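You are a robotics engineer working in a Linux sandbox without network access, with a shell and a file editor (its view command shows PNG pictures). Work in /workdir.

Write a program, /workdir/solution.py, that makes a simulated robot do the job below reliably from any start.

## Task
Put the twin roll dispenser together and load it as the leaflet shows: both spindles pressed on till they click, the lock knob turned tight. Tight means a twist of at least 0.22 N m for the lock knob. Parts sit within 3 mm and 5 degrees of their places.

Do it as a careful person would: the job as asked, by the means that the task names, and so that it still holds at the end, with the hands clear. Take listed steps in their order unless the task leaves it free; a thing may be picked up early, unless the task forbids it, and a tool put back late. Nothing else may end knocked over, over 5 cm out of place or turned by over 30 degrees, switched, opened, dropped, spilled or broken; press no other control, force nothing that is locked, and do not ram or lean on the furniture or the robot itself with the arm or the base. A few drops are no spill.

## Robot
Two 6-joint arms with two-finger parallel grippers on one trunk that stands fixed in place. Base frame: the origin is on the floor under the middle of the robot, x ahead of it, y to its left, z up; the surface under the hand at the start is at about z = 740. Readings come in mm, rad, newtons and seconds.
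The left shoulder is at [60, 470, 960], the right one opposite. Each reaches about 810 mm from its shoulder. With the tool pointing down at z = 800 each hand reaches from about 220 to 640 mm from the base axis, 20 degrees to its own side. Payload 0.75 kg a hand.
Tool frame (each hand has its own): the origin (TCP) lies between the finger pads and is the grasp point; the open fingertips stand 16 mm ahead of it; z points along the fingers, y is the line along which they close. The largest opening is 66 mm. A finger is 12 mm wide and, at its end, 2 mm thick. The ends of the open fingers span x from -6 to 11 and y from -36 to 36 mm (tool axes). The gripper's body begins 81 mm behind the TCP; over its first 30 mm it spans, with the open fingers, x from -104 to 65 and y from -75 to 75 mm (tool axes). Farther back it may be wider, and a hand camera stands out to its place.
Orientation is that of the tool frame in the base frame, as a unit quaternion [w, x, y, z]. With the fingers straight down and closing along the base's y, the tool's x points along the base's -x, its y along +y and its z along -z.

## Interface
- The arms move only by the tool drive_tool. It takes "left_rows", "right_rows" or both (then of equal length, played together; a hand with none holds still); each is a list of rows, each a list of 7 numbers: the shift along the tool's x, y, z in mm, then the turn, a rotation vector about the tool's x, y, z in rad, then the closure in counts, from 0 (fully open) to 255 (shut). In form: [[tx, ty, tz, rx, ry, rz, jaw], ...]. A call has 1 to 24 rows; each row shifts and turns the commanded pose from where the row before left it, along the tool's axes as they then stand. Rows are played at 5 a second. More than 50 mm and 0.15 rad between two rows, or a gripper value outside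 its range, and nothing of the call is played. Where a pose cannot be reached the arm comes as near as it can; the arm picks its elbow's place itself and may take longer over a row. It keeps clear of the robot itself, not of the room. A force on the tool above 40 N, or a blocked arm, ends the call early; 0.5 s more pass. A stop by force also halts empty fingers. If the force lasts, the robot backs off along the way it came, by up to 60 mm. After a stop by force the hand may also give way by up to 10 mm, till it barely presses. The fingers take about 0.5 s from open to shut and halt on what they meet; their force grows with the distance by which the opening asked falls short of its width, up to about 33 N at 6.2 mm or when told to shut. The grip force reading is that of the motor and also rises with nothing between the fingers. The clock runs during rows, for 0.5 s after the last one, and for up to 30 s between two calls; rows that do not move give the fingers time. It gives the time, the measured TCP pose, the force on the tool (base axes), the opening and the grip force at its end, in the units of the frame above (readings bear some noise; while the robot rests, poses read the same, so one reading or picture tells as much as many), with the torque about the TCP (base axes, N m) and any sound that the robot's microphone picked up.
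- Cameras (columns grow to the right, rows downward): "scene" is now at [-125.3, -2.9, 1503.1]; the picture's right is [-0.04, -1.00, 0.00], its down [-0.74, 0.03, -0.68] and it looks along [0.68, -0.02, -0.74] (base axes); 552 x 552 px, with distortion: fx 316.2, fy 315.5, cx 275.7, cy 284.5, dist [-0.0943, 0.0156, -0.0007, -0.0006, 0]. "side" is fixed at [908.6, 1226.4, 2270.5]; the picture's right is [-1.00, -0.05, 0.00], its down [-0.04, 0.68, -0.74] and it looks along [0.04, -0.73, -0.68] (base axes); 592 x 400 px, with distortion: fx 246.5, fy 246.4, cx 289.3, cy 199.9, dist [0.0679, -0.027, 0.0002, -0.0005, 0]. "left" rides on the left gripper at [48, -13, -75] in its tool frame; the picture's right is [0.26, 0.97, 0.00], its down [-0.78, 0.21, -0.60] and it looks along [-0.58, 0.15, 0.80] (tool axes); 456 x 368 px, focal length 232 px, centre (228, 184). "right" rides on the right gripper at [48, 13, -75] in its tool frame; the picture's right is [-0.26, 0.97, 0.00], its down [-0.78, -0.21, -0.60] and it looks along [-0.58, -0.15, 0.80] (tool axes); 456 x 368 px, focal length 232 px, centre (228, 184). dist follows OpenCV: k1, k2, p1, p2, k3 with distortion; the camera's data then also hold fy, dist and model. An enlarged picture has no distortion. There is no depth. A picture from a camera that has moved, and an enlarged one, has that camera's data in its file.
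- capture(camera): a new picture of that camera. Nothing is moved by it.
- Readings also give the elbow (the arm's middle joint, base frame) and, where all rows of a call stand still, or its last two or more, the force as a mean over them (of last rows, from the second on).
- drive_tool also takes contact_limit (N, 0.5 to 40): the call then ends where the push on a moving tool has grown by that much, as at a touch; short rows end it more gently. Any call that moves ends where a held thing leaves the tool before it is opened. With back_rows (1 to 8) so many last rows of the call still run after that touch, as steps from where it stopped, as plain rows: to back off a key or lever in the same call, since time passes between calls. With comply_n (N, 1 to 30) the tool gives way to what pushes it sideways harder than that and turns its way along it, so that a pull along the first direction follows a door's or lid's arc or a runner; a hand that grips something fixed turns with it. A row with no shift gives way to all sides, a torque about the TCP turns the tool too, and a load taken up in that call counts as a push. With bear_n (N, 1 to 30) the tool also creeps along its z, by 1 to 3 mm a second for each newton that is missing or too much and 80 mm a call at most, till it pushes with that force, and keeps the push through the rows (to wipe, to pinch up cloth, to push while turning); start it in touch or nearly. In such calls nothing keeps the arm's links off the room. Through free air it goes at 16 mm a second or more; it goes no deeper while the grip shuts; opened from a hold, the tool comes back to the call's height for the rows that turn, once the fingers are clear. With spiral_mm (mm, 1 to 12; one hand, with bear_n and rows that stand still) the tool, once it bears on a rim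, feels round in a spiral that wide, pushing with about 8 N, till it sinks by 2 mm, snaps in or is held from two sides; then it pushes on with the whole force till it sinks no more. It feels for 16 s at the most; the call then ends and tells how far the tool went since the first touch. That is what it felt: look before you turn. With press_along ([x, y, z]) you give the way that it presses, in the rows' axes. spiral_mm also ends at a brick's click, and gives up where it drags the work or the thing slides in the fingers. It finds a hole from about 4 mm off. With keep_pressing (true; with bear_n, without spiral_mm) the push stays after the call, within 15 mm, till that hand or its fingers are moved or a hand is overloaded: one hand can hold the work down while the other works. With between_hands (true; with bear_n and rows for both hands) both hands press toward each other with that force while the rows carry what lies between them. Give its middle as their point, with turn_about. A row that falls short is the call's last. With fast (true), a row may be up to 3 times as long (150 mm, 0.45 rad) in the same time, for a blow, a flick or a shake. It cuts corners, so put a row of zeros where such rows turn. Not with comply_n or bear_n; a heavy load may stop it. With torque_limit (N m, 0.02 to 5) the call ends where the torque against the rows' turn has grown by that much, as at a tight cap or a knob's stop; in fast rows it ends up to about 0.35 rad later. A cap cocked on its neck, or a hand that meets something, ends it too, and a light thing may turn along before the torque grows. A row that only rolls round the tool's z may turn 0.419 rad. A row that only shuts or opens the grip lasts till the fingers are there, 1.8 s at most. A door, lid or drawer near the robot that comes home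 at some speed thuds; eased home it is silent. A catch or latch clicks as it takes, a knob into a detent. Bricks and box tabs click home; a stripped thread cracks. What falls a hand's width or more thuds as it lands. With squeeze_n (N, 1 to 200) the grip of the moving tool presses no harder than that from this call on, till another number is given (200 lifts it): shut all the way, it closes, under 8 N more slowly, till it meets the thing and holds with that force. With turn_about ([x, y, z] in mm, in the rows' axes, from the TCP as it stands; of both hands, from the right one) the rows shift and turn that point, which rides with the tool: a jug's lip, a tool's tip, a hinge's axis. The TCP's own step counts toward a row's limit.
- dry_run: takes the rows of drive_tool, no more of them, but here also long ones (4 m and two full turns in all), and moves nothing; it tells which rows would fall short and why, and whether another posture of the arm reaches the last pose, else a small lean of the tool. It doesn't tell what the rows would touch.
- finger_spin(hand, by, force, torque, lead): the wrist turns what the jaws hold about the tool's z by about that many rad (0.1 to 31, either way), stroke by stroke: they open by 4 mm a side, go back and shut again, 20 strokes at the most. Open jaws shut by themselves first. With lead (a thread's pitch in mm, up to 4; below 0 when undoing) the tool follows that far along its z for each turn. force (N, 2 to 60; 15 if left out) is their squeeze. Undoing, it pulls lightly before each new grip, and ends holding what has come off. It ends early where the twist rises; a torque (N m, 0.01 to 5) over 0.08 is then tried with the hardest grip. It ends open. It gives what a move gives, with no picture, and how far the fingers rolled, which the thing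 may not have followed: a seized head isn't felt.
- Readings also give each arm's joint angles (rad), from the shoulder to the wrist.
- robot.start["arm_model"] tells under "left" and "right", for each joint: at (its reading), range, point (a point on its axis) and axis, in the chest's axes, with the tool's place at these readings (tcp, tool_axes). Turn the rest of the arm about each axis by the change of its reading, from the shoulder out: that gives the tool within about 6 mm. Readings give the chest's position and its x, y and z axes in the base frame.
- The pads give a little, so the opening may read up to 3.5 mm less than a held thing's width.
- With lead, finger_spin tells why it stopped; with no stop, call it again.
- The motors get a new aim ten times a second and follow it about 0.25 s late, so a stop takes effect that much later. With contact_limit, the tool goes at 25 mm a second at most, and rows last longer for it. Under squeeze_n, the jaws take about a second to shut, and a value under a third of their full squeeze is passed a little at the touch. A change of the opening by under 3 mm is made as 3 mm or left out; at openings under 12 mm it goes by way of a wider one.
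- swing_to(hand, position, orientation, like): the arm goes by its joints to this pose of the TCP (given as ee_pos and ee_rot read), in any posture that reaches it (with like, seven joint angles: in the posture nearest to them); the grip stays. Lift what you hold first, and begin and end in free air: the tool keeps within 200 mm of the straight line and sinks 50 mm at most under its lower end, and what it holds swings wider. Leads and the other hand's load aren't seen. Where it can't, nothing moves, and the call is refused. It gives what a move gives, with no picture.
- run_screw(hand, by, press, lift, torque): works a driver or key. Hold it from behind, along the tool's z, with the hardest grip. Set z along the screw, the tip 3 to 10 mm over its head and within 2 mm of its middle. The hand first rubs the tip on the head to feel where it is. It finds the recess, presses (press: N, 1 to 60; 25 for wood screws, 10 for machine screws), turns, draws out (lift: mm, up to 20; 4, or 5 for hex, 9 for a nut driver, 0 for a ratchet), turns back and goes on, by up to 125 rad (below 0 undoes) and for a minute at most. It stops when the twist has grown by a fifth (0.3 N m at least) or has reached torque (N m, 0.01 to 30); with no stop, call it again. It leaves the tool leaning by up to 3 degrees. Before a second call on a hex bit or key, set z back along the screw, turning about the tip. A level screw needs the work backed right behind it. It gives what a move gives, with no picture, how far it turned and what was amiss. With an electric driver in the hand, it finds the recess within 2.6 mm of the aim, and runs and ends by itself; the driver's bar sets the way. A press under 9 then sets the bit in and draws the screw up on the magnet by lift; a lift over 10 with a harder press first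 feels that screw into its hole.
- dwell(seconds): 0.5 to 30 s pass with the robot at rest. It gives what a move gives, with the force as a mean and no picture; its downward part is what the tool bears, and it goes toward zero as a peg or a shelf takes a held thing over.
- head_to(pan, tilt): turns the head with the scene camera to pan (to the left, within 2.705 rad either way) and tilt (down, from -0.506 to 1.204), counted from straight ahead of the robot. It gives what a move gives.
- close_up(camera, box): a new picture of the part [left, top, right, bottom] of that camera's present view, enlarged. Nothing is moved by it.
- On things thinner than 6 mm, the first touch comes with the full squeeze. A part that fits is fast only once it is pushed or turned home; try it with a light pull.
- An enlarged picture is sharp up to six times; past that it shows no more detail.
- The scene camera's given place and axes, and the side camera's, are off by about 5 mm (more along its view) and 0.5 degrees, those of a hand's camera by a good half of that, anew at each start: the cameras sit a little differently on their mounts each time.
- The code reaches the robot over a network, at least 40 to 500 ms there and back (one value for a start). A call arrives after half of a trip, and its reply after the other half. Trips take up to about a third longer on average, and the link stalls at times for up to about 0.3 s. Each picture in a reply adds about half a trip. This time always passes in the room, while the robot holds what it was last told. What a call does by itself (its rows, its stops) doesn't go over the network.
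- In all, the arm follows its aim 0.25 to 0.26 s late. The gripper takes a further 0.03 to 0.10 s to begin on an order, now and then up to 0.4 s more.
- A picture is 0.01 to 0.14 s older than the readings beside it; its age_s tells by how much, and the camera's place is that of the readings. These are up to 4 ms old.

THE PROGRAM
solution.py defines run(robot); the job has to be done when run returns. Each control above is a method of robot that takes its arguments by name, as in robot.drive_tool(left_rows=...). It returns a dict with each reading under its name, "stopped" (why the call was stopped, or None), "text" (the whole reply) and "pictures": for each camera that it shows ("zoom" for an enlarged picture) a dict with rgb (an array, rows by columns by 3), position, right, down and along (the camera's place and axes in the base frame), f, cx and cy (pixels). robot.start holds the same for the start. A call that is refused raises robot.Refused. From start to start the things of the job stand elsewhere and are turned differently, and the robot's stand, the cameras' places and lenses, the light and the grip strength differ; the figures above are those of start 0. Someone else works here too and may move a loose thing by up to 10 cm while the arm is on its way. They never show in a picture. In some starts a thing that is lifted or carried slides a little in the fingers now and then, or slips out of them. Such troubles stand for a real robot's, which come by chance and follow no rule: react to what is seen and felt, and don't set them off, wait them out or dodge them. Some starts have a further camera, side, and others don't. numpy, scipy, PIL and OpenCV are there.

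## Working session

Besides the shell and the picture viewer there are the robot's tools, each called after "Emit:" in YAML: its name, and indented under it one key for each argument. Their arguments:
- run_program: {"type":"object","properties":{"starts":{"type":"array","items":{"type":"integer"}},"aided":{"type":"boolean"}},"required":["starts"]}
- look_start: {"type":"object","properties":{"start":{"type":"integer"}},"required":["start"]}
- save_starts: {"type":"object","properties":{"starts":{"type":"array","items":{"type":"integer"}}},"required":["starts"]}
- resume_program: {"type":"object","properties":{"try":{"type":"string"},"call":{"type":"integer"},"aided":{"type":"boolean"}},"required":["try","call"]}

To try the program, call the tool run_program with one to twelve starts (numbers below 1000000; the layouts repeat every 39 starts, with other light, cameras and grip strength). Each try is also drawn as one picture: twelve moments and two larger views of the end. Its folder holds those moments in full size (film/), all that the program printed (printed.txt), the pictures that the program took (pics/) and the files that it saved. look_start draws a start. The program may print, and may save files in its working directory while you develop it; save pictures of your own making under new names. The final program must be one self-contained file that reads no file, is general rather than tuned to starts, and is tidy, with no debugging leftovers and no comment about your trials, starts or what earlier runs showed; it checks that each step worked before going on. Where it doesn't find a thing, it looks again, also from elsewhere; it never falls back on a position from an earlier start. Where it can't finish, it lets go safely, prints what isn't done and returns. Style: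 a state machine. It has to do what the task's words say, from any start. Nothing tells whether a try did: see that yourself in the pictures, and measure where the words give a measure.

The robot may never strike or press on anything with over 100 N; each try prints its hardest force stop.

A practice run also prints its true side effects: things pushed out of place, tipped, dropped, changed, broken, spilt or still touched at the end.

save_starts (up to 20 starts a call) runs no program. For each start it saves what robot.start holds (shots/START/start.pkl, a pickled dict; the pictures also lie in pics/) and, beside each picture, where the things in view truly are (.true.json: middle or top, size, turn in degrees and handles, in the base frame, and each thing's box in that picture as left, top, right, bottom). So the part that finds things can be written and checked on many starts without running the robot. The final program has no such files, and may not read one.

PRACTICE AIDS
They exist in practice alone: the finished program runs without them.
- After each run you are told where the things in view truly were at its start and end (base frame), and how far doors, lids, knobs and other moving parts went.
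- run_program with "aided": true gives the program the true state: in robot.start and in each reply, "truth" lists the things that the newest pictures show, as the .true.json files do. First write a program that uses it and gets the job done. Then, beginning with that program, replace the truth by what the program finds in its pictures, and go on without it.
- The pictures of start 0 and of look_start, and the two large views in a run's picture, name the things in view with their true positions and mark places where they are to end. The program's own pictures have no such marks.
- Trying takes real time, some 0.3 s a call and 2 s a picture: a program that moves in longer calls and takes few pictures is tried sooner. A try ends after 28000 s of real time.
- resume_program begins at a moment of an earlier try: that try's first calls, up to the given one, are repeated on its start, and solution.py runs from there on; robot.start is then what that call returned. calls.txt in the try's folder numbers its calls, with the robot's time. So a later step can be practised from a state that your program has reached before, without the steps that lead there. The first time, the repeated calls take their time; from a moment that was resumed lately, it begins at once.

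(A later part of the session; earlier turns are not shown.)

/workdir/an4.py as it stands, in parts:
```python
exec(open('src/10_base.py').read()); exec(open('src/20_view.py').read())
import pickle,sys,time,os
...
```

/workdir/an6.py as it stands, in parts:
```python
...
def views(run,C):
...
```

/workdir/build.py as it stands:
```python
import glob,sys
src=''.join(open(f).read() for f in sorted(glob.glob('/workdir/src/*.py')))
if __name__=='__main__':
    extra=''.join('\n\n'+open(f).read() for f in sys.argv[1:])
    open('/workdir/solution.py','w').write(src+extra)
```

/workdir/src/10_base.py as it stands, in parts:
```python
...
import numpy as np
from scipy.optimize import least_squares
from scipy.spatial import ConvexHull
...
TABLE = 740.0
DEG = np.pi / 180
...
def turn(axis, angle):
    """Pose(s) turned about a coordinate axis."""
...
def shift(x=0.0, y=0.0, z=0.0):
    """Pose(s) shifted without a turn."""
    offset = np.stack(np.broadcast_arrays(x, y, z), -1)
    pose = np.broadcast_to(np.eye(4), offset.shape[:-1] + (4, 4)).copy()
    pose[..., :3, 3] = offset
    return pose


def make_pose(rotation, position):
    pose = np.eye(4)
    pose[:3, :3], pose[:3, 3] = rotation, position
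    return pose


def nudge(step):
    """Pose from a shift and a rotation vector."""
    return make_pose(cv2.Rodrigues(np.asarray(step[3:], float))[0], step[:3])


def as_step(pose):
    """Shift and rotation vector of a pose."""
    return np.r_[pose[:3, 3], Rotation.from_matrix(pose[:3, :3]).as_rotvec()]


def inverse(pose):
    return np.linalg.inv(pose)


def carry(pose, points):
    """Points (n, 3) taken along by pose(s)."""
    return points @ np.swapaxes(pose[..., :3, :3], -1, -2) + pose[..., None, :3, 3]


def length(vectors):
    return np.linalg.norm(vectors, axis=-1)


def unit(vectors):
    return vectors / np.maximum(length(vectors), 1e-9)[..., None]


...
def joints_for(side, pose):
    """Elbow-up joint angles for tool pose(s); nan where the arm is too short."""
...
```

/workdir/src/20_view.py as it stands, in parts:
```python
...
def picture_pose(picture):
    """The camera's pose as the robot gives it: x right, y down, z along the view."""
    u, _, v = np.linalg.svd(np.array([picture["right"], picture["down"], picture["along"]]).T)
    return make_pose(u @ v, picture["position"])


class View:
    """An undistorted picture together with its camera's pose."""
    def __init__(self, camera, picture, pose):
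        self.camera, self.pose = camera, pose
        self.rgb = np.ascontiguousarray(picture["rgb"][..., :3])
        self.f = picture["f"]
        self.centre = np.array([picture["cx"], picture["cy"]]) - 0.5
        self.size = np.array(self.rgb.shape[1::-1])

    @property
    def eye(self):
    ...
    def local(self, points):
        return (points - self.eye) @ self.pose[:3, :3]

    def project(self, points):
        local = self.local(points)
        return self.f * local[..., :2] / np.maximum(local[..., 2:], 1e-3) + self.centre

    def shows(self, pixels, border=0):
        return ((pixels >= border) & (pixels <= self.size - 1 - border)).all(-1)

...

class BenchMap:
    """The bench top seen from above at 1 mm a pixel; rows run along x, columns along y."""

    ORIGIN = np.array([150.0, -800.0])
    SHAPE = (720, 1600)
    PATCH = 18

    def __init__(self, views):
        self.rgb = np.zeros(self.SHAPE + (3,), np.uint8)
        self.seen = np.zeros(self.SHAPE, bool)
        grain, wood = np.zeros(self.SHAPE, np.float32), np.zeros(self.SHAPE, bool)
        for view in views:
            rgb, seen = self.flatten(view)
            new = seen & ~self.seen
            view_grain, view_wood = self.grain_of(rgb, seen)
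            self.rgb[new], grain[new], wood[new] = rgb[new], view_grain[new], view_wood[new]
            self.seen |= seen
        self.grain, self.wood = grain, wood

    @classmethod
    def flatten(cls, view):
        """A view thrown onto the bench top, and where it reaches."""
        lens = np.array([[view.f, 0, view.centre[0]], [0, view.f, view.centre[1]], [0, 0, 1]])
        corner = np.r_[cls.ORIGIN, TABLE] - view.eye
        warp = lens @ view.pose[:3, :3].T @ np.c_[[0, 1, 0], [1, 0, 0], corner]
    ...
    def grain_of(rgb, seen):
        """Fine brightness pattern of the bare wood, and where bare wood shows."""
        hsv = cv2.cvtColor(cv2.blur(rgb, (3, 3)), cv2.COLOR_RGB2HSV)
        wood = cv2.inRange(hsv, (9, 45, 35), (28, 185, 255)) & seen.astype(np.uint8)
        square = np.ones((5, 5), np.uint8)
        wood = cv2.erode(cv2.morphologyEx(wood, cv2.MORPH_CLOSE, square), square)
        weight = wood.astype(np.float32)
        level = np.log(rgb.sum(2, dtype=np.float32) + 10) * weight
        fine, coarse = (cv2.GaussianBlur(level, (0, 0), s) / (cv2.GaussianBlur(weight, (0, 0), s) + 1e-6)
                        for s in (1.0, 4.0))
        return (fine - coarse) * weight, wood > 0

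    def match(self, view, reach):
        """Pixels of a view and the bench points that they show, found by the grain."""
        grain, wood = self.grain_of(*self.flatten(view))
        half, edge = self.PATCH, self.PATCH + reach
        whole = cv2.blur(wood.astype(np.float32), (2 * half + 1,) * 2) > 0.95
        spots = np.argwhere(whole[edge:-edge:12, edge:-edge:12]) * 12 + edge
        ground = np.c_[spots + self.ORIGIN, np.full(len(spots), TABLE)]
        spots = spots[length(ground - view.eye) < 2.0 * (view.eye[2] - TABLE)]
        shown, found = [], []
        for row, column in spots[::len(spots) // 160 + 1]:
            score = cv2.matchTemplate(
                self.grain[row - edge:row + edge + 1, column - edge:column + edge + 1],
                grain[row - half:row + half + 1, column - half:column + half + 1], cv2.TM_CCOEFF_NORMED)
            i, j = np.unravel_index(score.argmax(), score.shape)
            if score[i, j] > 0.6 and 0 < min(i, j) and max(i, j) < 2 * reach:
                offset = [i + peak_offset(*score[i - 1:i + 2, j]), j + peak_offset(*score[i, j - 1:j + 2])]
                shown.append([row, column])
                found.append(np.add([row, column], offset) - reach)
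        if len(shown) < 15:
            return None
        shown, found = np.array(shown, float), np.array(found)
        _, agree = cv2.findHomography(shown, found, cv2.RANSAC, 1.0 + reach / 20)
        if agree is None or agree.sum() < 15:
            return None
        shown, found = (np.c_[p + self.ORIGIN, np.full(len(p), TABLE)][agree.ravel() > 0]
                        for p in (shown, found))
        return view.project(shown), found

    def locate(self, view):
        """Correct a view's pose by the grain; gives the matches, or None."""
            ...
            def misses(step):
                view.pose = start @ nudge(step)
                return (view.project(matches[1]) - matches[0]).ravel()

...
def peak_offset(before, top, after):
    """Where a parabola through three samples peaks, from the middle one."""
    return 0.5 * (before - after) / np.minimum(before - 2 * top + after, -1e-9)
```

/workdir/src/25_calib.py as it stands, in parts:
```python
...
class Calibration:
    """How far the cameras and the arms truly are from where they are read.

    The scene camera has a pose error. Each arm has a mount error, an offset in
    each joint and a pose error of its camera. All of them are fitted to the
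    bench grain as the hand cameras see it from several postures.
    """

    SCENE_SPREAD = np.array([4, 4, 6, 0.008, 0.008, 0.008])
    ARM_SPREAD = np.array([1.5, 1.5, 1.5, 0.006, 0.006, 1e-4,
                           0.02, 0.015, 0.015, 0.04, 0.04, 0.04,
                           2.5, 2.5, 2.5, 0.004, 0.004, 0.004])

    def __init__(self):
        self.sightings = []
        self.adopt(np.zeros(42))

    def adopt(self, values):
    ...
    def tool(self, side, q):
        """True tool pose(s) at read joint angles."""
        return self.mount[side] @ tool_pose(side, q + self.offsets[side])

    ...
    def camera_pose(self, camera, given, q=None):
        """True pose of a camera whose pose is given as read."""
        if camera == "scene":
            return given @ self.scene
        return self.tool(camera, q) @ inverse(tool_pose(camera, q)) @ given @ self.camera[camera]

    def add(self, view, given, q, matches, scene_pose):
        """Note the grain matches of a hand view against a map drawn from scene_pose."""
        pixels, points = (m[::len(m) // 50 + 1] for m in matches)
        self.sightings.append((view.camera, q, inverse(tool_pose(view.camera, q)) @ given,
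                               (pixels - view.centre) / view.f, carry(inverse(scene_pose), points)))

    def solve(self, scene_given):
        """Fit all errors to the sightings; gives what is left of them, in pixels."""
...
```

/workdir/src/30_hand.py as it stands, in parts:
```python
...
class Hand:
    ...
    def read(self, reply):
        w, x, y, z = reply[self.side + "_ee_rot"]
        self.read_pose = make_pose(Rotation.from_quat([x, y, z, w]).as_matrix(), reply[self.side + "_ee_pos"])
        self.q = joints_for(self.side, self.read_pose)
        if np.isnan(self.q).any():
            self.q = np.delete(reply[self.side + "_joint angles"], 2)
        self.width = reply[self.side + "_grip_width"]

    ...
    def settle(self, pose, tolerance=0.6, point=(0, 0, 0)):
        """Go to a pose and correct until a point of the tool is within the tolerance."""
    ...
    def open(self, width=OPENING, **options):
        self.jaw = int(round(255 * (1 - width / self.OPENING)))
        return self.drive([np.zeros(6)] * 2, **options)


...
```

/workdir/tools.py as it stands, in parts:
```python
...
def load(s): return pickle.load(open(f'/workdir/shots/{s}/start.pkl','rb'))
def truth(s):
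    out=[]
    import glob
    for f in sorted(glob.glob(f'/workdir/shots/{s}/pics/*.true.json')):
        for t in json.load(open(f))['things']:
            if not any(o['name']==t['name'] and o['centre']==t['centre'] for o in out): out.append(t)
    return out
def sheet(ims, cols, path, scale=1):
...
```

```bash
cd /workdir && python3 - <<'EOF'
s=open('src/20_view.py').read()
s=s.replace('''    ORIGIN = np.array([150.0, -800.0])
    SHAPE = (720, 1600)''','''    ORIGIN = np.array([150.0, -850.0])
    SHAPE = (800, 1700)''')
s=s.replace('''        self.grain, self.wood = grain, wood

''','''        self.grain, self.wood = grain, wood
        eye = views[0].eye
        cx, cy = (eye[:2] - self.ORIGIN)[::-1] + 0.5
        self.view = View("scene", {"rgb": self.rgb, "f": eye[2] - TABLE, "cx": cx, "cy": cy},
                         make_pose([[0, 1, 0], [1, 0, 0], [0, 0, -1]], eye))

''')
s=s.replace("if len(shown) < 15:","if len(shown) < 40:").replace("agree.sum() < 15","agree.sum() < 40")
open('src/20_view.py','w').write(s)
s=open('src/25_calib.py').read()
s=s.replace("np.array([1.5, 1.5, 1.5, 0.006, 0.006, 1e-4,","np.array([4, 4, 4, 0.008, 0.008, 1e-4,")
open('src/25_calib.py','w').write(s)
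EOF
cat > an13.py <<'EOF'
import build; exec(build.src)
import pickle,time,sys
from tools import sheet
np.set_printoptions(precision=2,suppress=True,linewidth=200)
def rp(r,s):
    w,x,y,z=r[s+'_ee_rot']; return make_pose(Rotation.from_quat([x,y,z,w]).as_matrix(),r[s+'_ee_pos'])
def loadrun(run):
    L=pickle.load(open(f'runs/{run}/log.pkl','rb')); tiles=[];hv=[]
    for k,a,r in L:
        if 'time' in r: last=r
        if k=='close_up' and len(tiles)<10: tiles.append(r['pictures']['zoom'])
        if k=='capture': hv.append((a['camera'],r['pictures'][a['camera']],joints_for(a['camera'],rp(last,a['camera']))))
    return L,tiles,hv
def cal(run):
    L,tiles,hv=loadrun(run); C=Calibration(); S=picture_pose(tiles[0]); t=time.time()
    M=BenchMap([View('scene',p,S) for p in tiles]); n=[]
    for side,p,q in hv:
        v=View(side,p,picture_pose(p)); m=M.locate(v); n.append(0 if m is None else len(m[0]))
        if m: C.add(v,picture_pose(p),q,m,S)
    t1=time.time(); r=C.solve(S); print(run,n,round(r,2),round(t1-t,1),round(time.time()-t1,1),C.values[:6]*C.SCENE_SPREAD)
    pickle.dump(C.values,open(f'tmp/cal_{run}.pkl','wb'))
    return BenchMap([View('scene',p,C.camera_pose('scene',S)) for p in tiles])
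RUNS=['007_start0','010_start1','010_start2','007_start8','007_start17']
if __name__=='__main__':
    sheet([cal(r).rgb[::-1,::-1] for r in RUNS][1:],2,'tmp/a.png',0.55)
EOF
python3 an13.py
```

```text
007_start0 [117, 123, 79, 150, 117, 103, 103, 127, 128, 121, 109, 126, 63, 115, 111, 84, 64, 143, 120, 103] 0.12 6.2 0.6 [-1.    1.16 -2.42  0.   -0.   -0.  ]
010_start1 [95, 59, 0, 60, 87, 64, 70, 79, 57, 0, 97, 127, 84, 114, 95, 83, 87, 110, 86, 89] 0.1 5.8 0.5 [-2.51 -1.3   5.62  0.01  0.    0.01]
010_start2 [93, 90, 67, 132, 89, 89, 75, 120, 108, 128, 99, 85, 96, 70, 105, 67, 74, 76, 52, 85] 0.11 6.0 0.7 [ 2.14 -0.27  6.16  0.01  0.   -0.01]
007_start8 [110, 135, 85, 118, 128, 115, 88, 132, 119, 111, 103, 100, 109, 0, 115, 127, 95, 87, 82, 0] 0.09 6.5 0.7 [-0.5   0.11  4.72  0.    0.    0.  ]
007_start17 [128, 115, 106, 74, 114, 92, 129, 101, 103, 89, 106, 112, 88, 119, 70, 101, 70, 120, 88, 87] 0.11 7.4 0.8 [-0.52 -0.31 -8.51  0.   -0.01 -0.  ]
```

View /workdir/tmp/a.png

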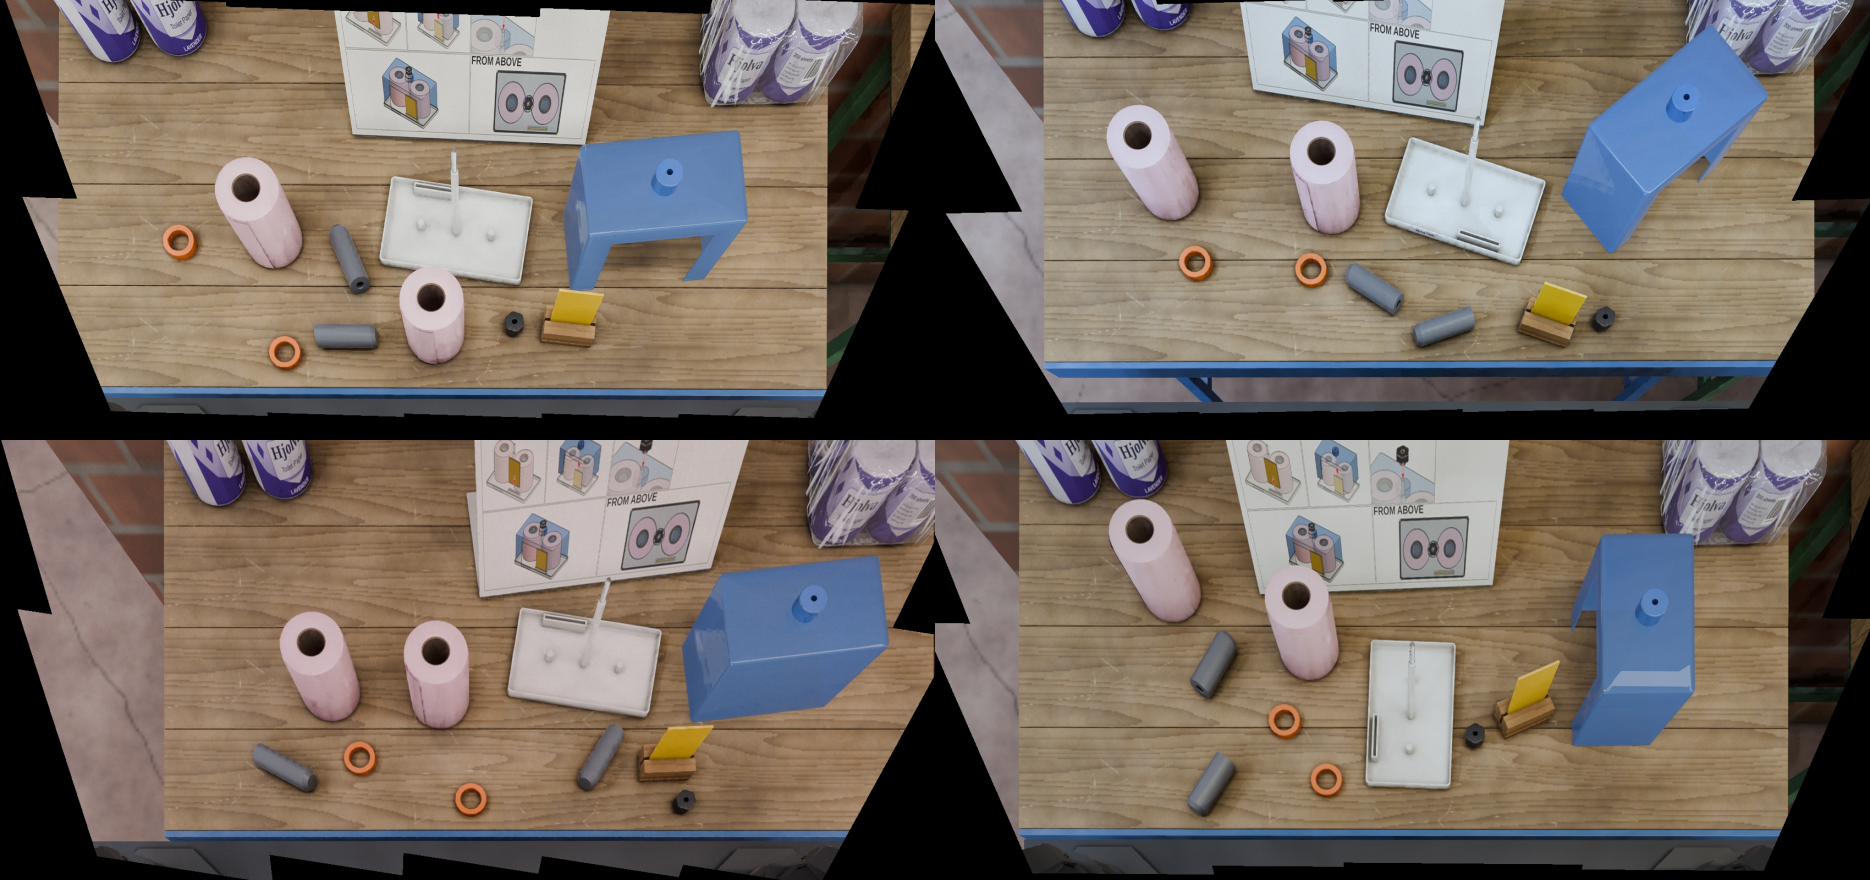

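```bash
cd /workdir
cat > an14.py <<'EOF'
from an6 import *
C=Calibration(); C.ARM_SPREAD=np.array([1.5, 1.5, 1.5, 0.006, 0.006, 1e-4,0.02, 0.015, 0.015, 0.04, 0.04, 0.04,2.5, 2.5, 2.5, 0.004, 0.004, 0.004]); C.adopt(pickle.load(open('tmp/c0.pkl','rb'))); V=views('006_start0',C)
if __name__=='__main__':
    print([(i,v.tag) for i,v in V.items()])
    sheet([V[i].rgb for i in (19,28,38,45,52,59,60,66,67,84,91,98)if i in V],4,'tmp/a.png')
EOF
python3 an14.py
```

```text
[(2, 'scene'), (3, 'tile'), (4, 'tile'), (5, 'tile'), (6, 'tile'), (7, 'tile'), (8, 'tile'), (9, 'tile'), (10, 'tile'), (11, 'tile'), (12, 'tile'), (13, 'leaf'), (19, 'right'), (20, 'slot'), (21, 'peg'), (22, 'corner'), (28, 'right'), (29, 'slot'), (30, 'peg'), (31, 'corner'), (32, 'post'), (38, 'right'), (39, 'post'), (45, 'right'), (46, 'boss'), (52, 'right'), (53, 'boss'), (59, 'right'), (60, 'knob'), (66, 'right'), (67, 'shutter'), (71, 'fing'), (73, 'fing'), (75, 'fing'), (77, 'fing'), (84, 'left'), (85, 'roll'), (91, 'left'), (92, 'ring'), (98, 'left'), (99, 'spindle'), (100, 'spindle'), (105, 'grip'), (106, 'gripz'), (107, 'gripz'), (108, 'gripz'), (111, 'grip'), (112, 'gripz'), (113, 'gripz'), (114, 'gripz'), (117, 'grip'), (118, 'gripz'), (119, 'gripz'), (120, 'gripz'), (123, 'grip'), (124, 'gripz'), (125, 'gripz'), (126, 'gripz')]
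```

View /workdir/tmp/a.png

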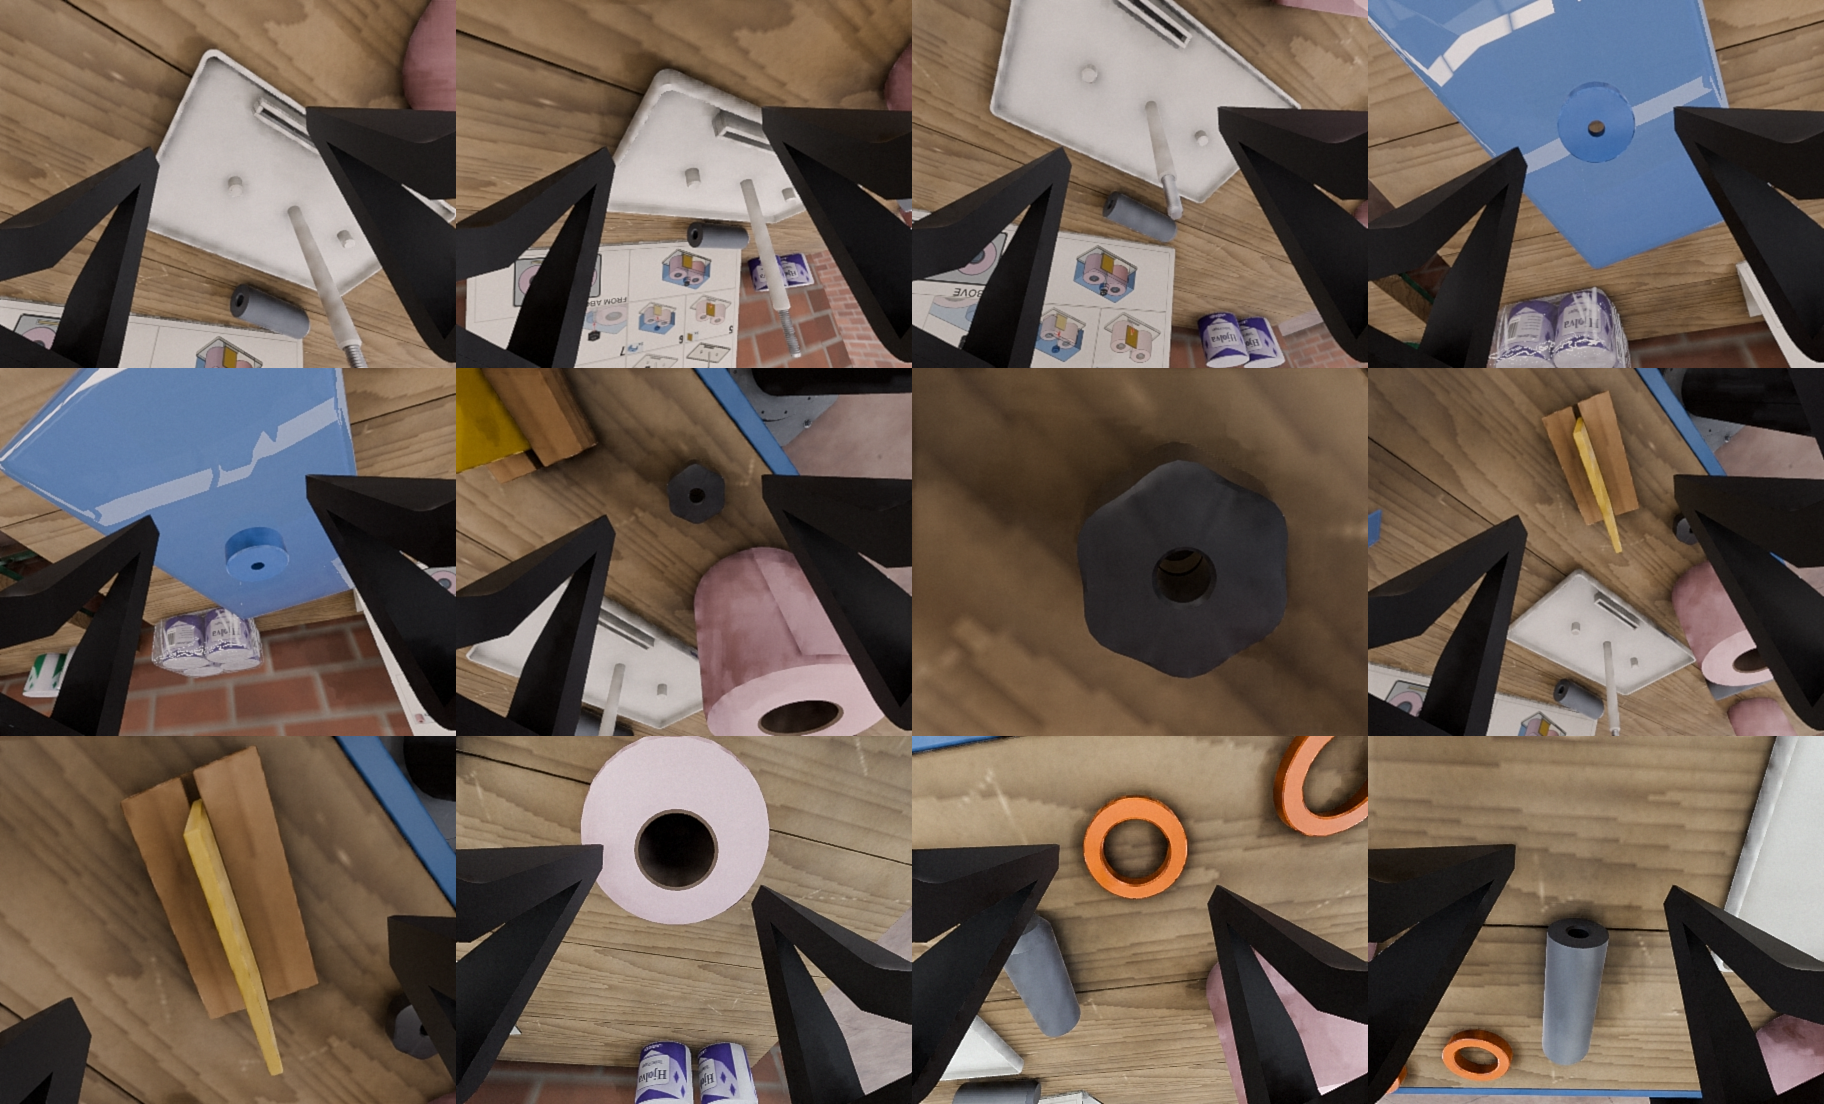

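```bash
cd /workdir && cat > src/40_shapes.py <<'EOF'


# ------------------------------------------------------------------- shapes

class Solid:
    """A convex body, given by its corners."""

    def __init__(self, points):
        hull = ConvexHull(points)
        self.points = hull.points[hull.vertices]
        self.faces = np.unique(hull.equations.round(3), axis=0)
        self.middle = self.points.mean(0)
        self.radius = length(self.points - self.middle).max()

    def entry(self, eye, rays):
        """How far each unit ray from the eye goes before it enters; inf if it misses."""
        entry = np.full(len(rays), np.inf)
        near = length(np.cross(rays, self.middle - eye)) < self.radius
        if near.any():
            rate = rays[near] @ self.faces[:, :3].T + 1e-9
            crossing = -(self.faces @ np.r_[eye, 1]) / rate
            enter = np.where(rate < 0, crossing, 0).max(1)
            entry[near] = np.where(enter < np.where(rate > 0, crossing, np.inf).min(1), enter, np.inf)
        return entry


def circle(radius, z, x=0.0, y=0.0, sides=36):
    angle = np.arange(sides) * 2 * np.pi / sides
    return np.c_[x + radius * np.cos(angle), y + radius * np.sin(angle), np.full(sides, z)]


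def box(xs, ys, zs):
    return Solid(list(itertools.product(xs, ys, zs)))


def lathe(*profile, x=0.0, sides=36):
    """A round body through the (radius, z) points of a profile."""
    return Solid(np.vstack([circle(radius, z, x, sides=sides) for radius, z in profile]))


def rounded_box(half_x, half_y, corner, zs):
    return Solid(np.vstack([circle(corner, z, i * (half_x - corner), j * (half_y - corner), 16)
                            for i in (-1, 1) for j in (-1, 1) for z in zs]))


def rectangle(xs, ys, z):
    return np.array([[xs[i], ys[j], z] for i, j in ((0, 0), (1, 0), (1, 1), (0, 1))], float)


def along_loop(loop, spacing):
    """Points spaced along a closed polygon, and its direction at each."""
    sides = np.roll(loop, -1, 0) - loop
    ends = np.cumsum(length(sides))
    count = int(ends[-1] / spacing) + 4
    places = (np.arange(count) + 0.5) * ends[-1] / count
    side = np.searchsorted(ends, places)
    direction = unit(sides)[side]
    return loop[side] + sides[side] - direction * (ends[side] - places)[:, None], direction


UPRIGHT = np.eye(4)


@dataclass(eq=False)
class Shape:
    """A kind of thing, with its origin in the middle of its underside.

    holes are the mouths of dark openings, counterclockwise as seen from outside;
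    period is the turn about z after which it looks the same (0 if it is round);
    rests are the ways in which it can stand or lie on the bench.
    """
    name: str
    solids: list
    holes: list = field(default_factory=list)
    period: float = 0.0
    mass: float = 0.03
    rests: tuple = (UPRIGHT,)

    def __post_init__(self):
        self.points = np.vstack([solid.points for solid in self.solids])
        self.low, self.high = self.points.min(0), self.points.max(0)
        self.middle = (self.low + self.high) / 2


PEG_X, FLOOR, POST_TOP = 64.0, 4.0, 143.0
SLOT = np.array([46.0, -60.5, FLOOR])
LYING = shift(-52, 0, 18) @ turn(Y, np.pi / 2)

PLATE = Shape(
    "back plate",
    [rounded_box(128, 76, 8, (0, 12)), box((7, 85), (-66, -55), (12, 18)),
     lathe((6, 12), (6, 114), sides=16), lathe((4, 114), (4, POST_TOP), sides=16),
     *(lathe((6, 12), (6, 20), x=x, sides=16) for x in (-PEG_X, PEG_X))],
    [rectangle((10, 82), (-63, -58), 18)], period=2 * np.pi, mass=0.27)
SPINDLE = Shape(
    "spindle", [lathe((18, 0), (18, 95), (13, 104))], [circle(7, 0)[::-1]], mass=0.08,
    rests=(LYING, UPRIGHT, shift(z=104) @ turn(Y, np.pi)))
RING = Shape("brake ring", [lathe((28, 0), (28, 10))], [circle(19, 10)], mass=0.02)
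ROLL = Shape("roll", [lathe((52, 0), (52, 98), sides=60)], [circle(22.7, 98)], mass=0.12)
SHUTTER = Shape("shutter", [box((-35.5, 35.5), (-2, 2), (0, 90))], period=np.pi, rests=(shift(z=8),))
BLOCK = Shape("slotted block", [box((-45, 45), (-25, 25), (0, 28))], period=np.pi)
COVER = Shape(
    "cover",
    [box((-124, 124), (-72, 72), (113, 116)), box((-124, 124), (69, 72), (0, 116)),
     box((-124, 124), (-72, -69), (97, 116)), lathe((21, 116), (21, 131)),
     *(box((side * 121, side * 124), (-72, 72), (0, 116)) for side in (-1, 1)),
     *(box((side * 86, side * 124), (-72, -69), (0, 116)) for side in (-1, 1))],
    [circle(4.65, 131)], period=2 * np.pi, mass=0.25)
KNOB = Shape(
    "lock knob",
    [Solid([[18 * np.cos(a), 18 * np.sin(a), z] for z in (6, 22)
            for a in np.add.outer(np.arange(6) * 60, (-7, 7)).ravel() * DEG]), lathe((12, 0), (12, 6))],
    period=np.pi / 3, mass=0.02)

# A finger as it stands when shut, by its x range and thickness at some z; then the gripper's body.
FINGER = Solid([[x, y, z] for z, xs, thickness in ((16, (-2, 10), 2), (-29, (-10, 23), 21), (-81, (-22, 34), 21))
                for x in xs for y in (0, thickness)])
GRIPPER = (box((-25, 35), (-75, 75), (-110, -81)), box((-35, 35), (-32, 32), (-200, -105)),
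           box((-112, -62), (-24, 24), (-150, -95)), box((-62, -35), (-24, 24), (-150, -115)))
HAND_CAMERA = box((42, 68), (-26, 26), (-96, -68))
ARM_LINK = box((-35, 35), (-35, 35), (-30, 330))


def gripper_bodies(width):
    """Poses in the tool frame and solids of a gripper that is open by this width."""
    fingers = [(np.diag([1, side, 1, 1]) @ shift(y=width / 2), FINGER) for side in (-1, 1)]
    return fingers + [(UPRIGHT, solid) for solid in GRIPPER]


@dataclass(eq=False)
class Thing:
    shape: Shape
    pose: np.ndarray

    @property
    def middle(self):
        return carry(self.pose, self.shape.middle[None])[0]

    @property
    def points(self):
        return carry(self.pose, self.shape.points)

    @property
    def bodies(self):
        return [(self.pose, solid) for solid in self.shape.solids]
EOF
cat > src/45_vision.py <<'EOF'


# ------------------------------------------------------------------- vision

# Colours as ln(red / green), ln(blue / green) and ln(brightness), each counted
# from that of the wood: the mean, then the spread.
COLOURS = {
    "wood": ((0, 0, -0.1), (0.05, 0.08, 0.4)),
    PLATE: ((-0.18, 0.25, 0.4), (0.04, 0.06, 0.28)),
    SPINDLE: ((-0.21, 0.32, -0.2), (0.05, 0.07, 0.28)),
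    RING: ((0.45, -0.4, 0.0), (0.15, 0.25, 0.45)),
    ROLL: ((-0.04, 0.29, 0.3), (0.06, 0.06, 0.35)),
    SHUTTER: ((0.03, -0.85, 0.0), (0.1, 0.2, 0.45)),
    BLOCK: ((0.15, -0.22, -0.25), (0.07, 0.12, 0.35)),
    COVER: ((-0.55, 0.6, 0.0), (0.18, 0.15, 0.4)),
    KNOB: ((-0.14, 0.27, -1.1), (0.08, 0.1, 0.35)),
}
ON_BENCH = np.array([20, 20, 0, 0, 0, 0.3])
ANYHOW = np.array([5, 5, 8, 0.08, 0.08, 0.05])
IN_HAND = np.array([3, 0.5, 3, 0.01, 0.08, 0.01])


def tones(rgb):
    level = np.log(rgb.astype(np.float32) + 4)
    return np.dstack([np.minimum(level[..., 0] - level[..., 1], 0.9),
                      np.maximum(level[..., 2] - level[..., 1], -1.3),
                      np.log(rgb.mean(2, dtype=np.float32) + 4)])


def sort_colours(view, wood_tones):
    """Give a view the chance of each colour at each pixel. wood_tones keeps each camera's wood."""
    rgb = cv2.GaussianBlur(view.rgb, (0, 0), 0.8)
    tone, wood = tones(rgb), looks_wooden(rgb)
    if wood.mean() > 0.15 or view.camera not in wood_tones:
        wood_tones[view.camera] = np.percentile(tone[wood], (50, 70), axis=0)[(0, 0, 1), (0, 1, 2)] - (0, 0, 0.05)
    tone -= wood_tones[view.camera]
    likeness = {key: (1 + np.square((tone - np.float32(mean)) / np.float32(spread)).sum(2) / 6) ** -5
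                for key, (mean, spread) in COLOURS.items()}
    total = sum(likeness.values()) + 1e-3
    view.colours = {key: value / total for key, value in likeness.items()}
    return view


def sample(view, image, points):
    """An image's values where a grid of points shows."""
    pixels = view.project(points).astype(np.float32)
    return cv2.remap(image, pixels[..., 0], pixels[..., 1], cv2.INTER_LINEAR, borderMode=cv2.BORDER_REPLICATE)


def first_hit(view, bodies, points):
    """How far in front of each point its line of sight meets a body; -inf if it meets none."""
    rays = unit(points - view.eye)
    entry = np.full(len(points), np.inf)
    for pose, solid in bodies:
        entry = np.minimum(entry, solid.entry((view.eye - pose[:3, 3]) @ pose[:3, :3], rays @ pose[:3, :3]))
    return length(points - view.eye) - entry


def silhouette(view, thing):
    mask = np.zeros(view.size[::-1], np.uint8)
    for pose, solid in thing.bodies:
        pixels = np.clip(view.project(carry(pose, solid.points)), -1e4, 1e4)
        cv2.fillConvexPoly(mask, cv2.convexHull(pixels.round().astype(np.int32)), 1)
    return mask


def outline(view, thing, hiding=(), spacing=2.0):
    """Points on a thing's visible edges, the way out of it across the line of sight, and which are of holes."""
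    loops = []
    for pose, solid in thing.bodies:
        corners = carry(pose, solid.points)
        rays = unit(corners - view.eye)
        ahead = unit(rays.mean(0))
        across = unit(np.cross(ahead, [0.3, 0.5, 0.8]))
        flat = rays @ np.c_[across, np.cross(ahead, across)] / np.maximum(rays @ ahead, 0.02)[:, None]
        loops.append((corners[cv2.convexHull(np.float32(flat * 500), returnPoints=False)[:, 0]], False))
    for hole in thing.shape.holes:
        mouth = carry(thing.pose, hole)
        if unit(np.cross(mouth[1] - mouth[0], mouth[2] - mouth[1])) @ unit(view.eye - mouth[0]) > 0.3:
            loops.append((mouth, True))
    parts = [(*along_loop(loop, spacing), hole) for loop, hole in loops]
    points, directions = (np.vstack([part[i] for part in parts]) for i in (0, 1))
    holes = np.concatenate([np.full(len(part[0]), part[2]) for part in parts])
    outward = unit(np.cross(directions, points - view.eye))
    own = first_hit(view, thing.bodies, points + outward * ~holes[:, None])
    keep = np.where(holes, own < 1, np.isinf(own)) & (view.local(points)[:, 2] > 20)
    keep &= view.shows(view.project(points), 3)
    for step in (-1.5, 1.5):
        keep[keep] = first_hit(view, hiding, points[keep] + step * outward[keep]) < 1
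    return points[keep], outward[keep], holes[keep]


def find_edges(view, shape, points, outward, holes, reach):
    """How far out the true edge lies from each outline point, and how clear it is (0 to 1)."""
    pixel = np.median(view.local(points)[:, 2]) / view.f
    step = max(pixel / 2, reach / 20)
    rim = int(np.ceil(max(2 * pixel, reach / 4, 0.8) / step))
    count = int(np.ceil(reach / step)) + rim
    offsets = np.arange(-count, count + 1) * step
    lines = points[:, None] + offsets[:, None] * outward[:, None]
    aside = unit(np.cross(outward, points - view.eye))[:, None] * max(pixel, 0.6)
    image = view.rgb.astype(np.float32)
    colour = sum(sample(view, image, lines + side * aside) for side in (-1, 0, 1)) / 3
    colour = gaussian_filter1d(colour, 1.2, axis=1)
    own = gaussian_filter1d(sample(view, view.colours[shape], lines), rim / 3, axis=1)
    here, inside, outside = slice(rim, -rim), slice(0, -2 * rim), slice(2 * rim, None)
    slope = length(np.gradient(colour, axis=1))[:, here]
    level = colour.mean(2) + 20
    contrast = length(colour[:, inside] - colour[:, outside]) / (level[:, inside] + level[:, outside])
    fitting = np.where(holes[:, None], np.clip(3 * np.log(level[:, inside] / level[:, outside]), 0, 1),
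                       (0.2 + own[:, inside]) * (1.2 - own[:, outside]) / 1.44)
    peaks = (slope >= np.roll(slope, 1, 1)) & (slope >= np.roll(slope, -1, 1))
    merit = (peaks * np.sqrt(slope) * fitting * np.exp(-(offsets[here] / reach) ** 2))[:, 1:-1]
    row, best = np.arange(len(points)), merit.argmax(1) + 1
    fine = np.clip(peak_offset(*(slope[row, best + k] for k in (-1, 0, 1))), -0.5, 0.5)
    clear = np.minimum(contrast[row, best] / 0.15, 1) * np.minimum(2 * fitting[row, best], 1) * peaks[row, best]
    return offsets[here][best] + fine * step, clear, np.full(len(points), np.hypot(0.25, 0.4 * pixel))


def fit(thing, views, hiding, spread, frame=None, reaches=(8, 4, 2, 1.5)):
    """Move a thing until its outline lies on the edges in the views.

    spread tells how far it may be shifted and turned in the axes of frame (by
    default the base axes at its middle). Gives the share of the visible outline
    that lies on an edge, and that outline's length.
    """
    frame = shift(*thing.middle) if frame is None else frame
    moved = np.zeros(6)
    for reach in reaches:
        rows, found = [], []
        for view in views:
            points, outward, holes = outline(view, thing, hiding)
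            if len(points) >= 5:
                found.append(find_edges(view, thing.shape, points, outward, holes, reach))
                normals = outward @ frame[:3, :3]
                rows.append(np.c_[normals, np.cross(carry(inverse(frame), points), normals)] * spread)
        if not rows:
            return 0.0, 0.0
        rows, (misses, clear, noise) = np.vstack(rows), np.hstack(found)
        step = np.zeros(6)
        for scale in (2, 1, 0.5, 0.25, 0.25):
            left = (misses - rows @ step) / np.maximum(scale * reach, 1.5 * noise)
            weight = 0.15 * clear / (noise * (1 + left ** 2)) ** 2
            step = np.linalg.solve(rows.T * weight @ rows + np.eye(6), rows.T * weight @ misses - moved)
        moved += step
        thing.pose = frame @ nudge(step * spread) @ inverse(frame) @ thing.pose
    on_edge = abs(misses - rows @ step) < 2.2 * noise
    return float((np.minimum(2 * clear, 1) * on_edge).mean()), 2.0 * len(misses)
EOF
python3 - <<'EOF'
s=open('/workdir/src/10_base.py').read()
s=s.replace("from scipy.optimize","from scipy.ndimage import gaussian_filter1d\nfrom scipy.optimize")
open('/workdir/src/10_base.py','w').write(s)
s=open('/workdir/src/20_view.py').read()
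s=s.replace('''        hsv = cv2.cvtColor(cv2.blur(rgb, (3, 3)), cv2.COLOR_RGB2HSV)
        wood = cv2.inRange(hsv, (9, 45, 35), (28, 185, 255)) & seen.astype(np.uint8)
''','''        wood = (looks_wooden(cv2.blur(rgb, (3, 3))) & seen).astype(np.uint8)
''')
s=s.replace('''class BenchMap:''','''def looks_wooden(rgb):
    return cv2.inRange(cv2.cvtColor(rgb, cv2.COLOR_RGB2HSV), (9, 45, 35), (28, 185, 255)) > 0


class BenchMap:''')
s=s.replace('''        self.size = np.array(self.rgb.shape[1::-1])
''','''        self.size = np.array(self.rgb.shape[1::-1])
        self.colours = None
''')
open('/workdir/src/20_view.py','w').write(s)
EOF
cat > viz.py <<'EOF'
def overlay(view,things,hiding=(),k=2,crop=None,reach=2):
    I=cv2.resize(view.rgb,None,fx=k,fy=k,interpolation=cv2.INTER_CUBIC); U=[]
    for t in things:
        hid=list(hiding)+[b for o in things if o is not t for b in o.bodies]
        p,n,h=outline(view,t,hid)
        if len(p)<5: continue
        off,cl,_=find_edges(view,t.shape,p,n,h,reach)
        for u,c in zip((view.project(p+n*off[:,None])+.5)*k,cl):
            if c>.3: I[int(np.clip(u[1],0,len(I)-1)),int(np.clip(u[0],0,I.shape[1]-1))]=(0,255,0)
        u=(view.project(p)+.5)*k; U.append(u)
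        for a in u.astype(int): I[a[1],a[0]]=(255,0,0)
    if crop and U:
        U=np.vstack(U); a=np.maximum(U.min(0)-crop,0).astype(int); b=(U.max(0)+crop).astype(int); I=I[a[1]:b[1],a[0]:b[0]]
    return I
def arm_bodies(C,side,q,w):
    T=C.tool(side,q); return [(T@p,s) for p,s in gripper_bodies(w)]
KIND={'back plate':PLATE,'dispenser cover':COVER,'shutter':SHUTTER,'brake ring':RING,'pink toilet roll':ROLL,'lock knob':KNOB,'roll spindle':SPINDLE,'slotted block':BLOCK}
def from_truth(tr):
    out=[]
    for t in tr:
        if t['name'] not in KIND: continue
        s=KIND[t['name']]; rest=s.rests[1] if s is SPINDLE and t['tilt']<45 else s.rests[0]
        out.append(Thing(s,shift(*t['centre'][:2],TABLE)@turn(Z,t['yaw']*DEG)@rest))
    return out
EOF
cat > an15.py <<'EOF'
from an14 import *
exec(open('viz.py').read())
import tools
T=from_truth(tools.truth(0)); W={}
for i,v in V.items():
    if v.tag!='scene':
        sort_colours(v,W)
        v.hid=[] if v.camera=='scene' else arm_bodies(C,v.camera,np.delete(v.last[v.camera+'_joint angles'],2),v.last[v.camera+'_grip_width'])
use=[i for i in V if 3<=i<=12 or 19<=i<=67 or 84<=i<=100]
if __name__=='__main__':
  for t in T:
    p0=t.pose.copy(); hid=[b for o in T if o is not t for b in o.bodies]
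    t0=time.time(); r=fit(t,[V[i] for i in use if V[i].camera=='scene'],hid,ON_BENCH); print(t.shape.name,r,as_step(t.pose@inverse(p0))[5]/DEG,(t.pose-p0)[:3,3],round(time.time()-t0,2))
    for i in use:
        if V[i].camera!='scene':
            u=Thing(t.shape,t.pose.copy()); r=fit(u,[V[i]],hid+V[i].hid,ON_BENCH)
            if r[1]>120 and length(t.middle-V[i].eye)<260: print('    ',i,np.round(r,2),round(as_step(u.pose@inverse(t.pose))[5]/DEG,2),(u.pose-t.pose)[:3,3])
  sheet([overlay(V[i],T,V[i].hid) for i in (19,52,60,67,85,100)],2,'tmp/a.png')
EOF
python3 an15.py
```

```text
back plate (0.8422062777155785, 3158.0) -0.45635767493257623 [-2.37 -1.97  0.  ] 0.17
     19 [  0.66 600.  ] -0.56 [-0.27 -0.45  0.  ]
     20 [  0.75 142.  ] 1.35 [-3.71  1.34  0.  ]
     28 [  0.55 716.  ] 0.36 [0.44 1.04 0.  ]
     29 [  0.44 252.  ] -1.84 [4.88 0.85 0.  ]
     32 [  0.73 132.  ] 5.0 [5.91 7.41 0.  ]
     38 [  0.67 680.  ] 0.37 [-1.04 -0.54  0.  ]
     39 [  0.89 200.  ] -0.02 [-0.37  1.35  0.  ]
cover (0.505376517080223, 3922.0) -1.4547285552697193 [-10.49  -1.54   0.  ] 0.21
     45 [  0.8 724. ] 1.22 [-0.89  1.48  0.  ]
     52 [   0.66 1028.  ] 1.26 [2.55 3.33 0.  ]
     53 [  0.82 140.  ] 1.14 [1.95 3.13 0.  ]
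shutter (0.9482242174908123, 226.0) -0.035864836255913114 [-9.57  0.94  0.  ] 0.06
     66 [  0.94 220.  ] -0.0 [ 4.02 -1.2   0.  ]
     67 [  0.92 220.  ] -0.03 [ 4.02 -1.18  0.  ]
brake ring (0.9478260869565217, 460.0) 6.202716534096395 [-0.53  0.16  0.  ] 0.07
     91 [  1. 156.] 0.04 [-0.03 -0.23  0.  ]
roll (0.5777201999924793, 892.0) 1.3094599088746255 [-3.03 -0.64  0.  ] 0.09
     59 [  0.8 320. ] 30.62 [0.97 1.79 0.  ]
brake ring (0.9581589958158996, 478.0) 5.625589826344684 [-1.25 -0.58  0.  ] 0.07
     91 [  0.85 328.  ] 7.08 [0.08 0.44 0.  ]
     92 [  0.9 328. ] 3.65 [-0.18  0.31  0.  ]
     98 [  0.8 328. ] -6.25 [0.6  0.31 0.  ]
     100 [  0.74 294.  ] 1.69 [1.01 0.3  0.  ]
roll (0.6476868707455995, 1938.0) 0.2486156994245232 [ 0.23 -1.4   0.  ] 0.11
     84 [  0.52 422.  ] -1.85 [-0.2  -0.22  0.  ]
     85 [  0.46 408.  ] -1.05 [-0.16 -0.22  0.  ]
     91 [  0.82 126.  ] 5.71 [5.15 0.73 0.  ]
lock knob (0.7303418599565824, 300.0) -1.7824332400186622 [-5.51  0.51  0.  ] 0.06
     59 [  0.77 150.  ] -0.33 [ 0.65 -0.41  0.  ]
     60 [  0.73 150.  ] 0.78 [ 0.3  -0.36  0.  ]
spindle (0.6426723134013731, 618.0) 3.625536576818291 [ 2.79 -3.2   0.  ] 0.08
spindle (0.9086972994066901, 472.0) -0.7350643895584232 [-1.76 -1.77  0.  ] 0.07
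     91 [  0.96 240.  ] 0.04 [-0.35 -0.06  0.  ]
     98 [  0.91 376.  ] -0.04 [-0.42 -0.04  0.  ]
     99 [  0.78 196.  ] 0.11 [-0.46 -0.05  0.  ]
     100 [  0.83 376.  ] 0.09 [-0.57  0.06  0.  ]
slotted block (0.9044705514322248, 342.0) 0.017566149937102874 [-5.42 -1.06  0.  ] 0.06
     59 [  0.84 126.  ] -0.77 [ 0.84 -0.58  0.  ]
     66 [  0.91 336.  ] -0.29 [-0.12  0.55  0.  ]
     67 [  0.9 336. ] -0.22 [-0.2   0.58  0.  ]
```

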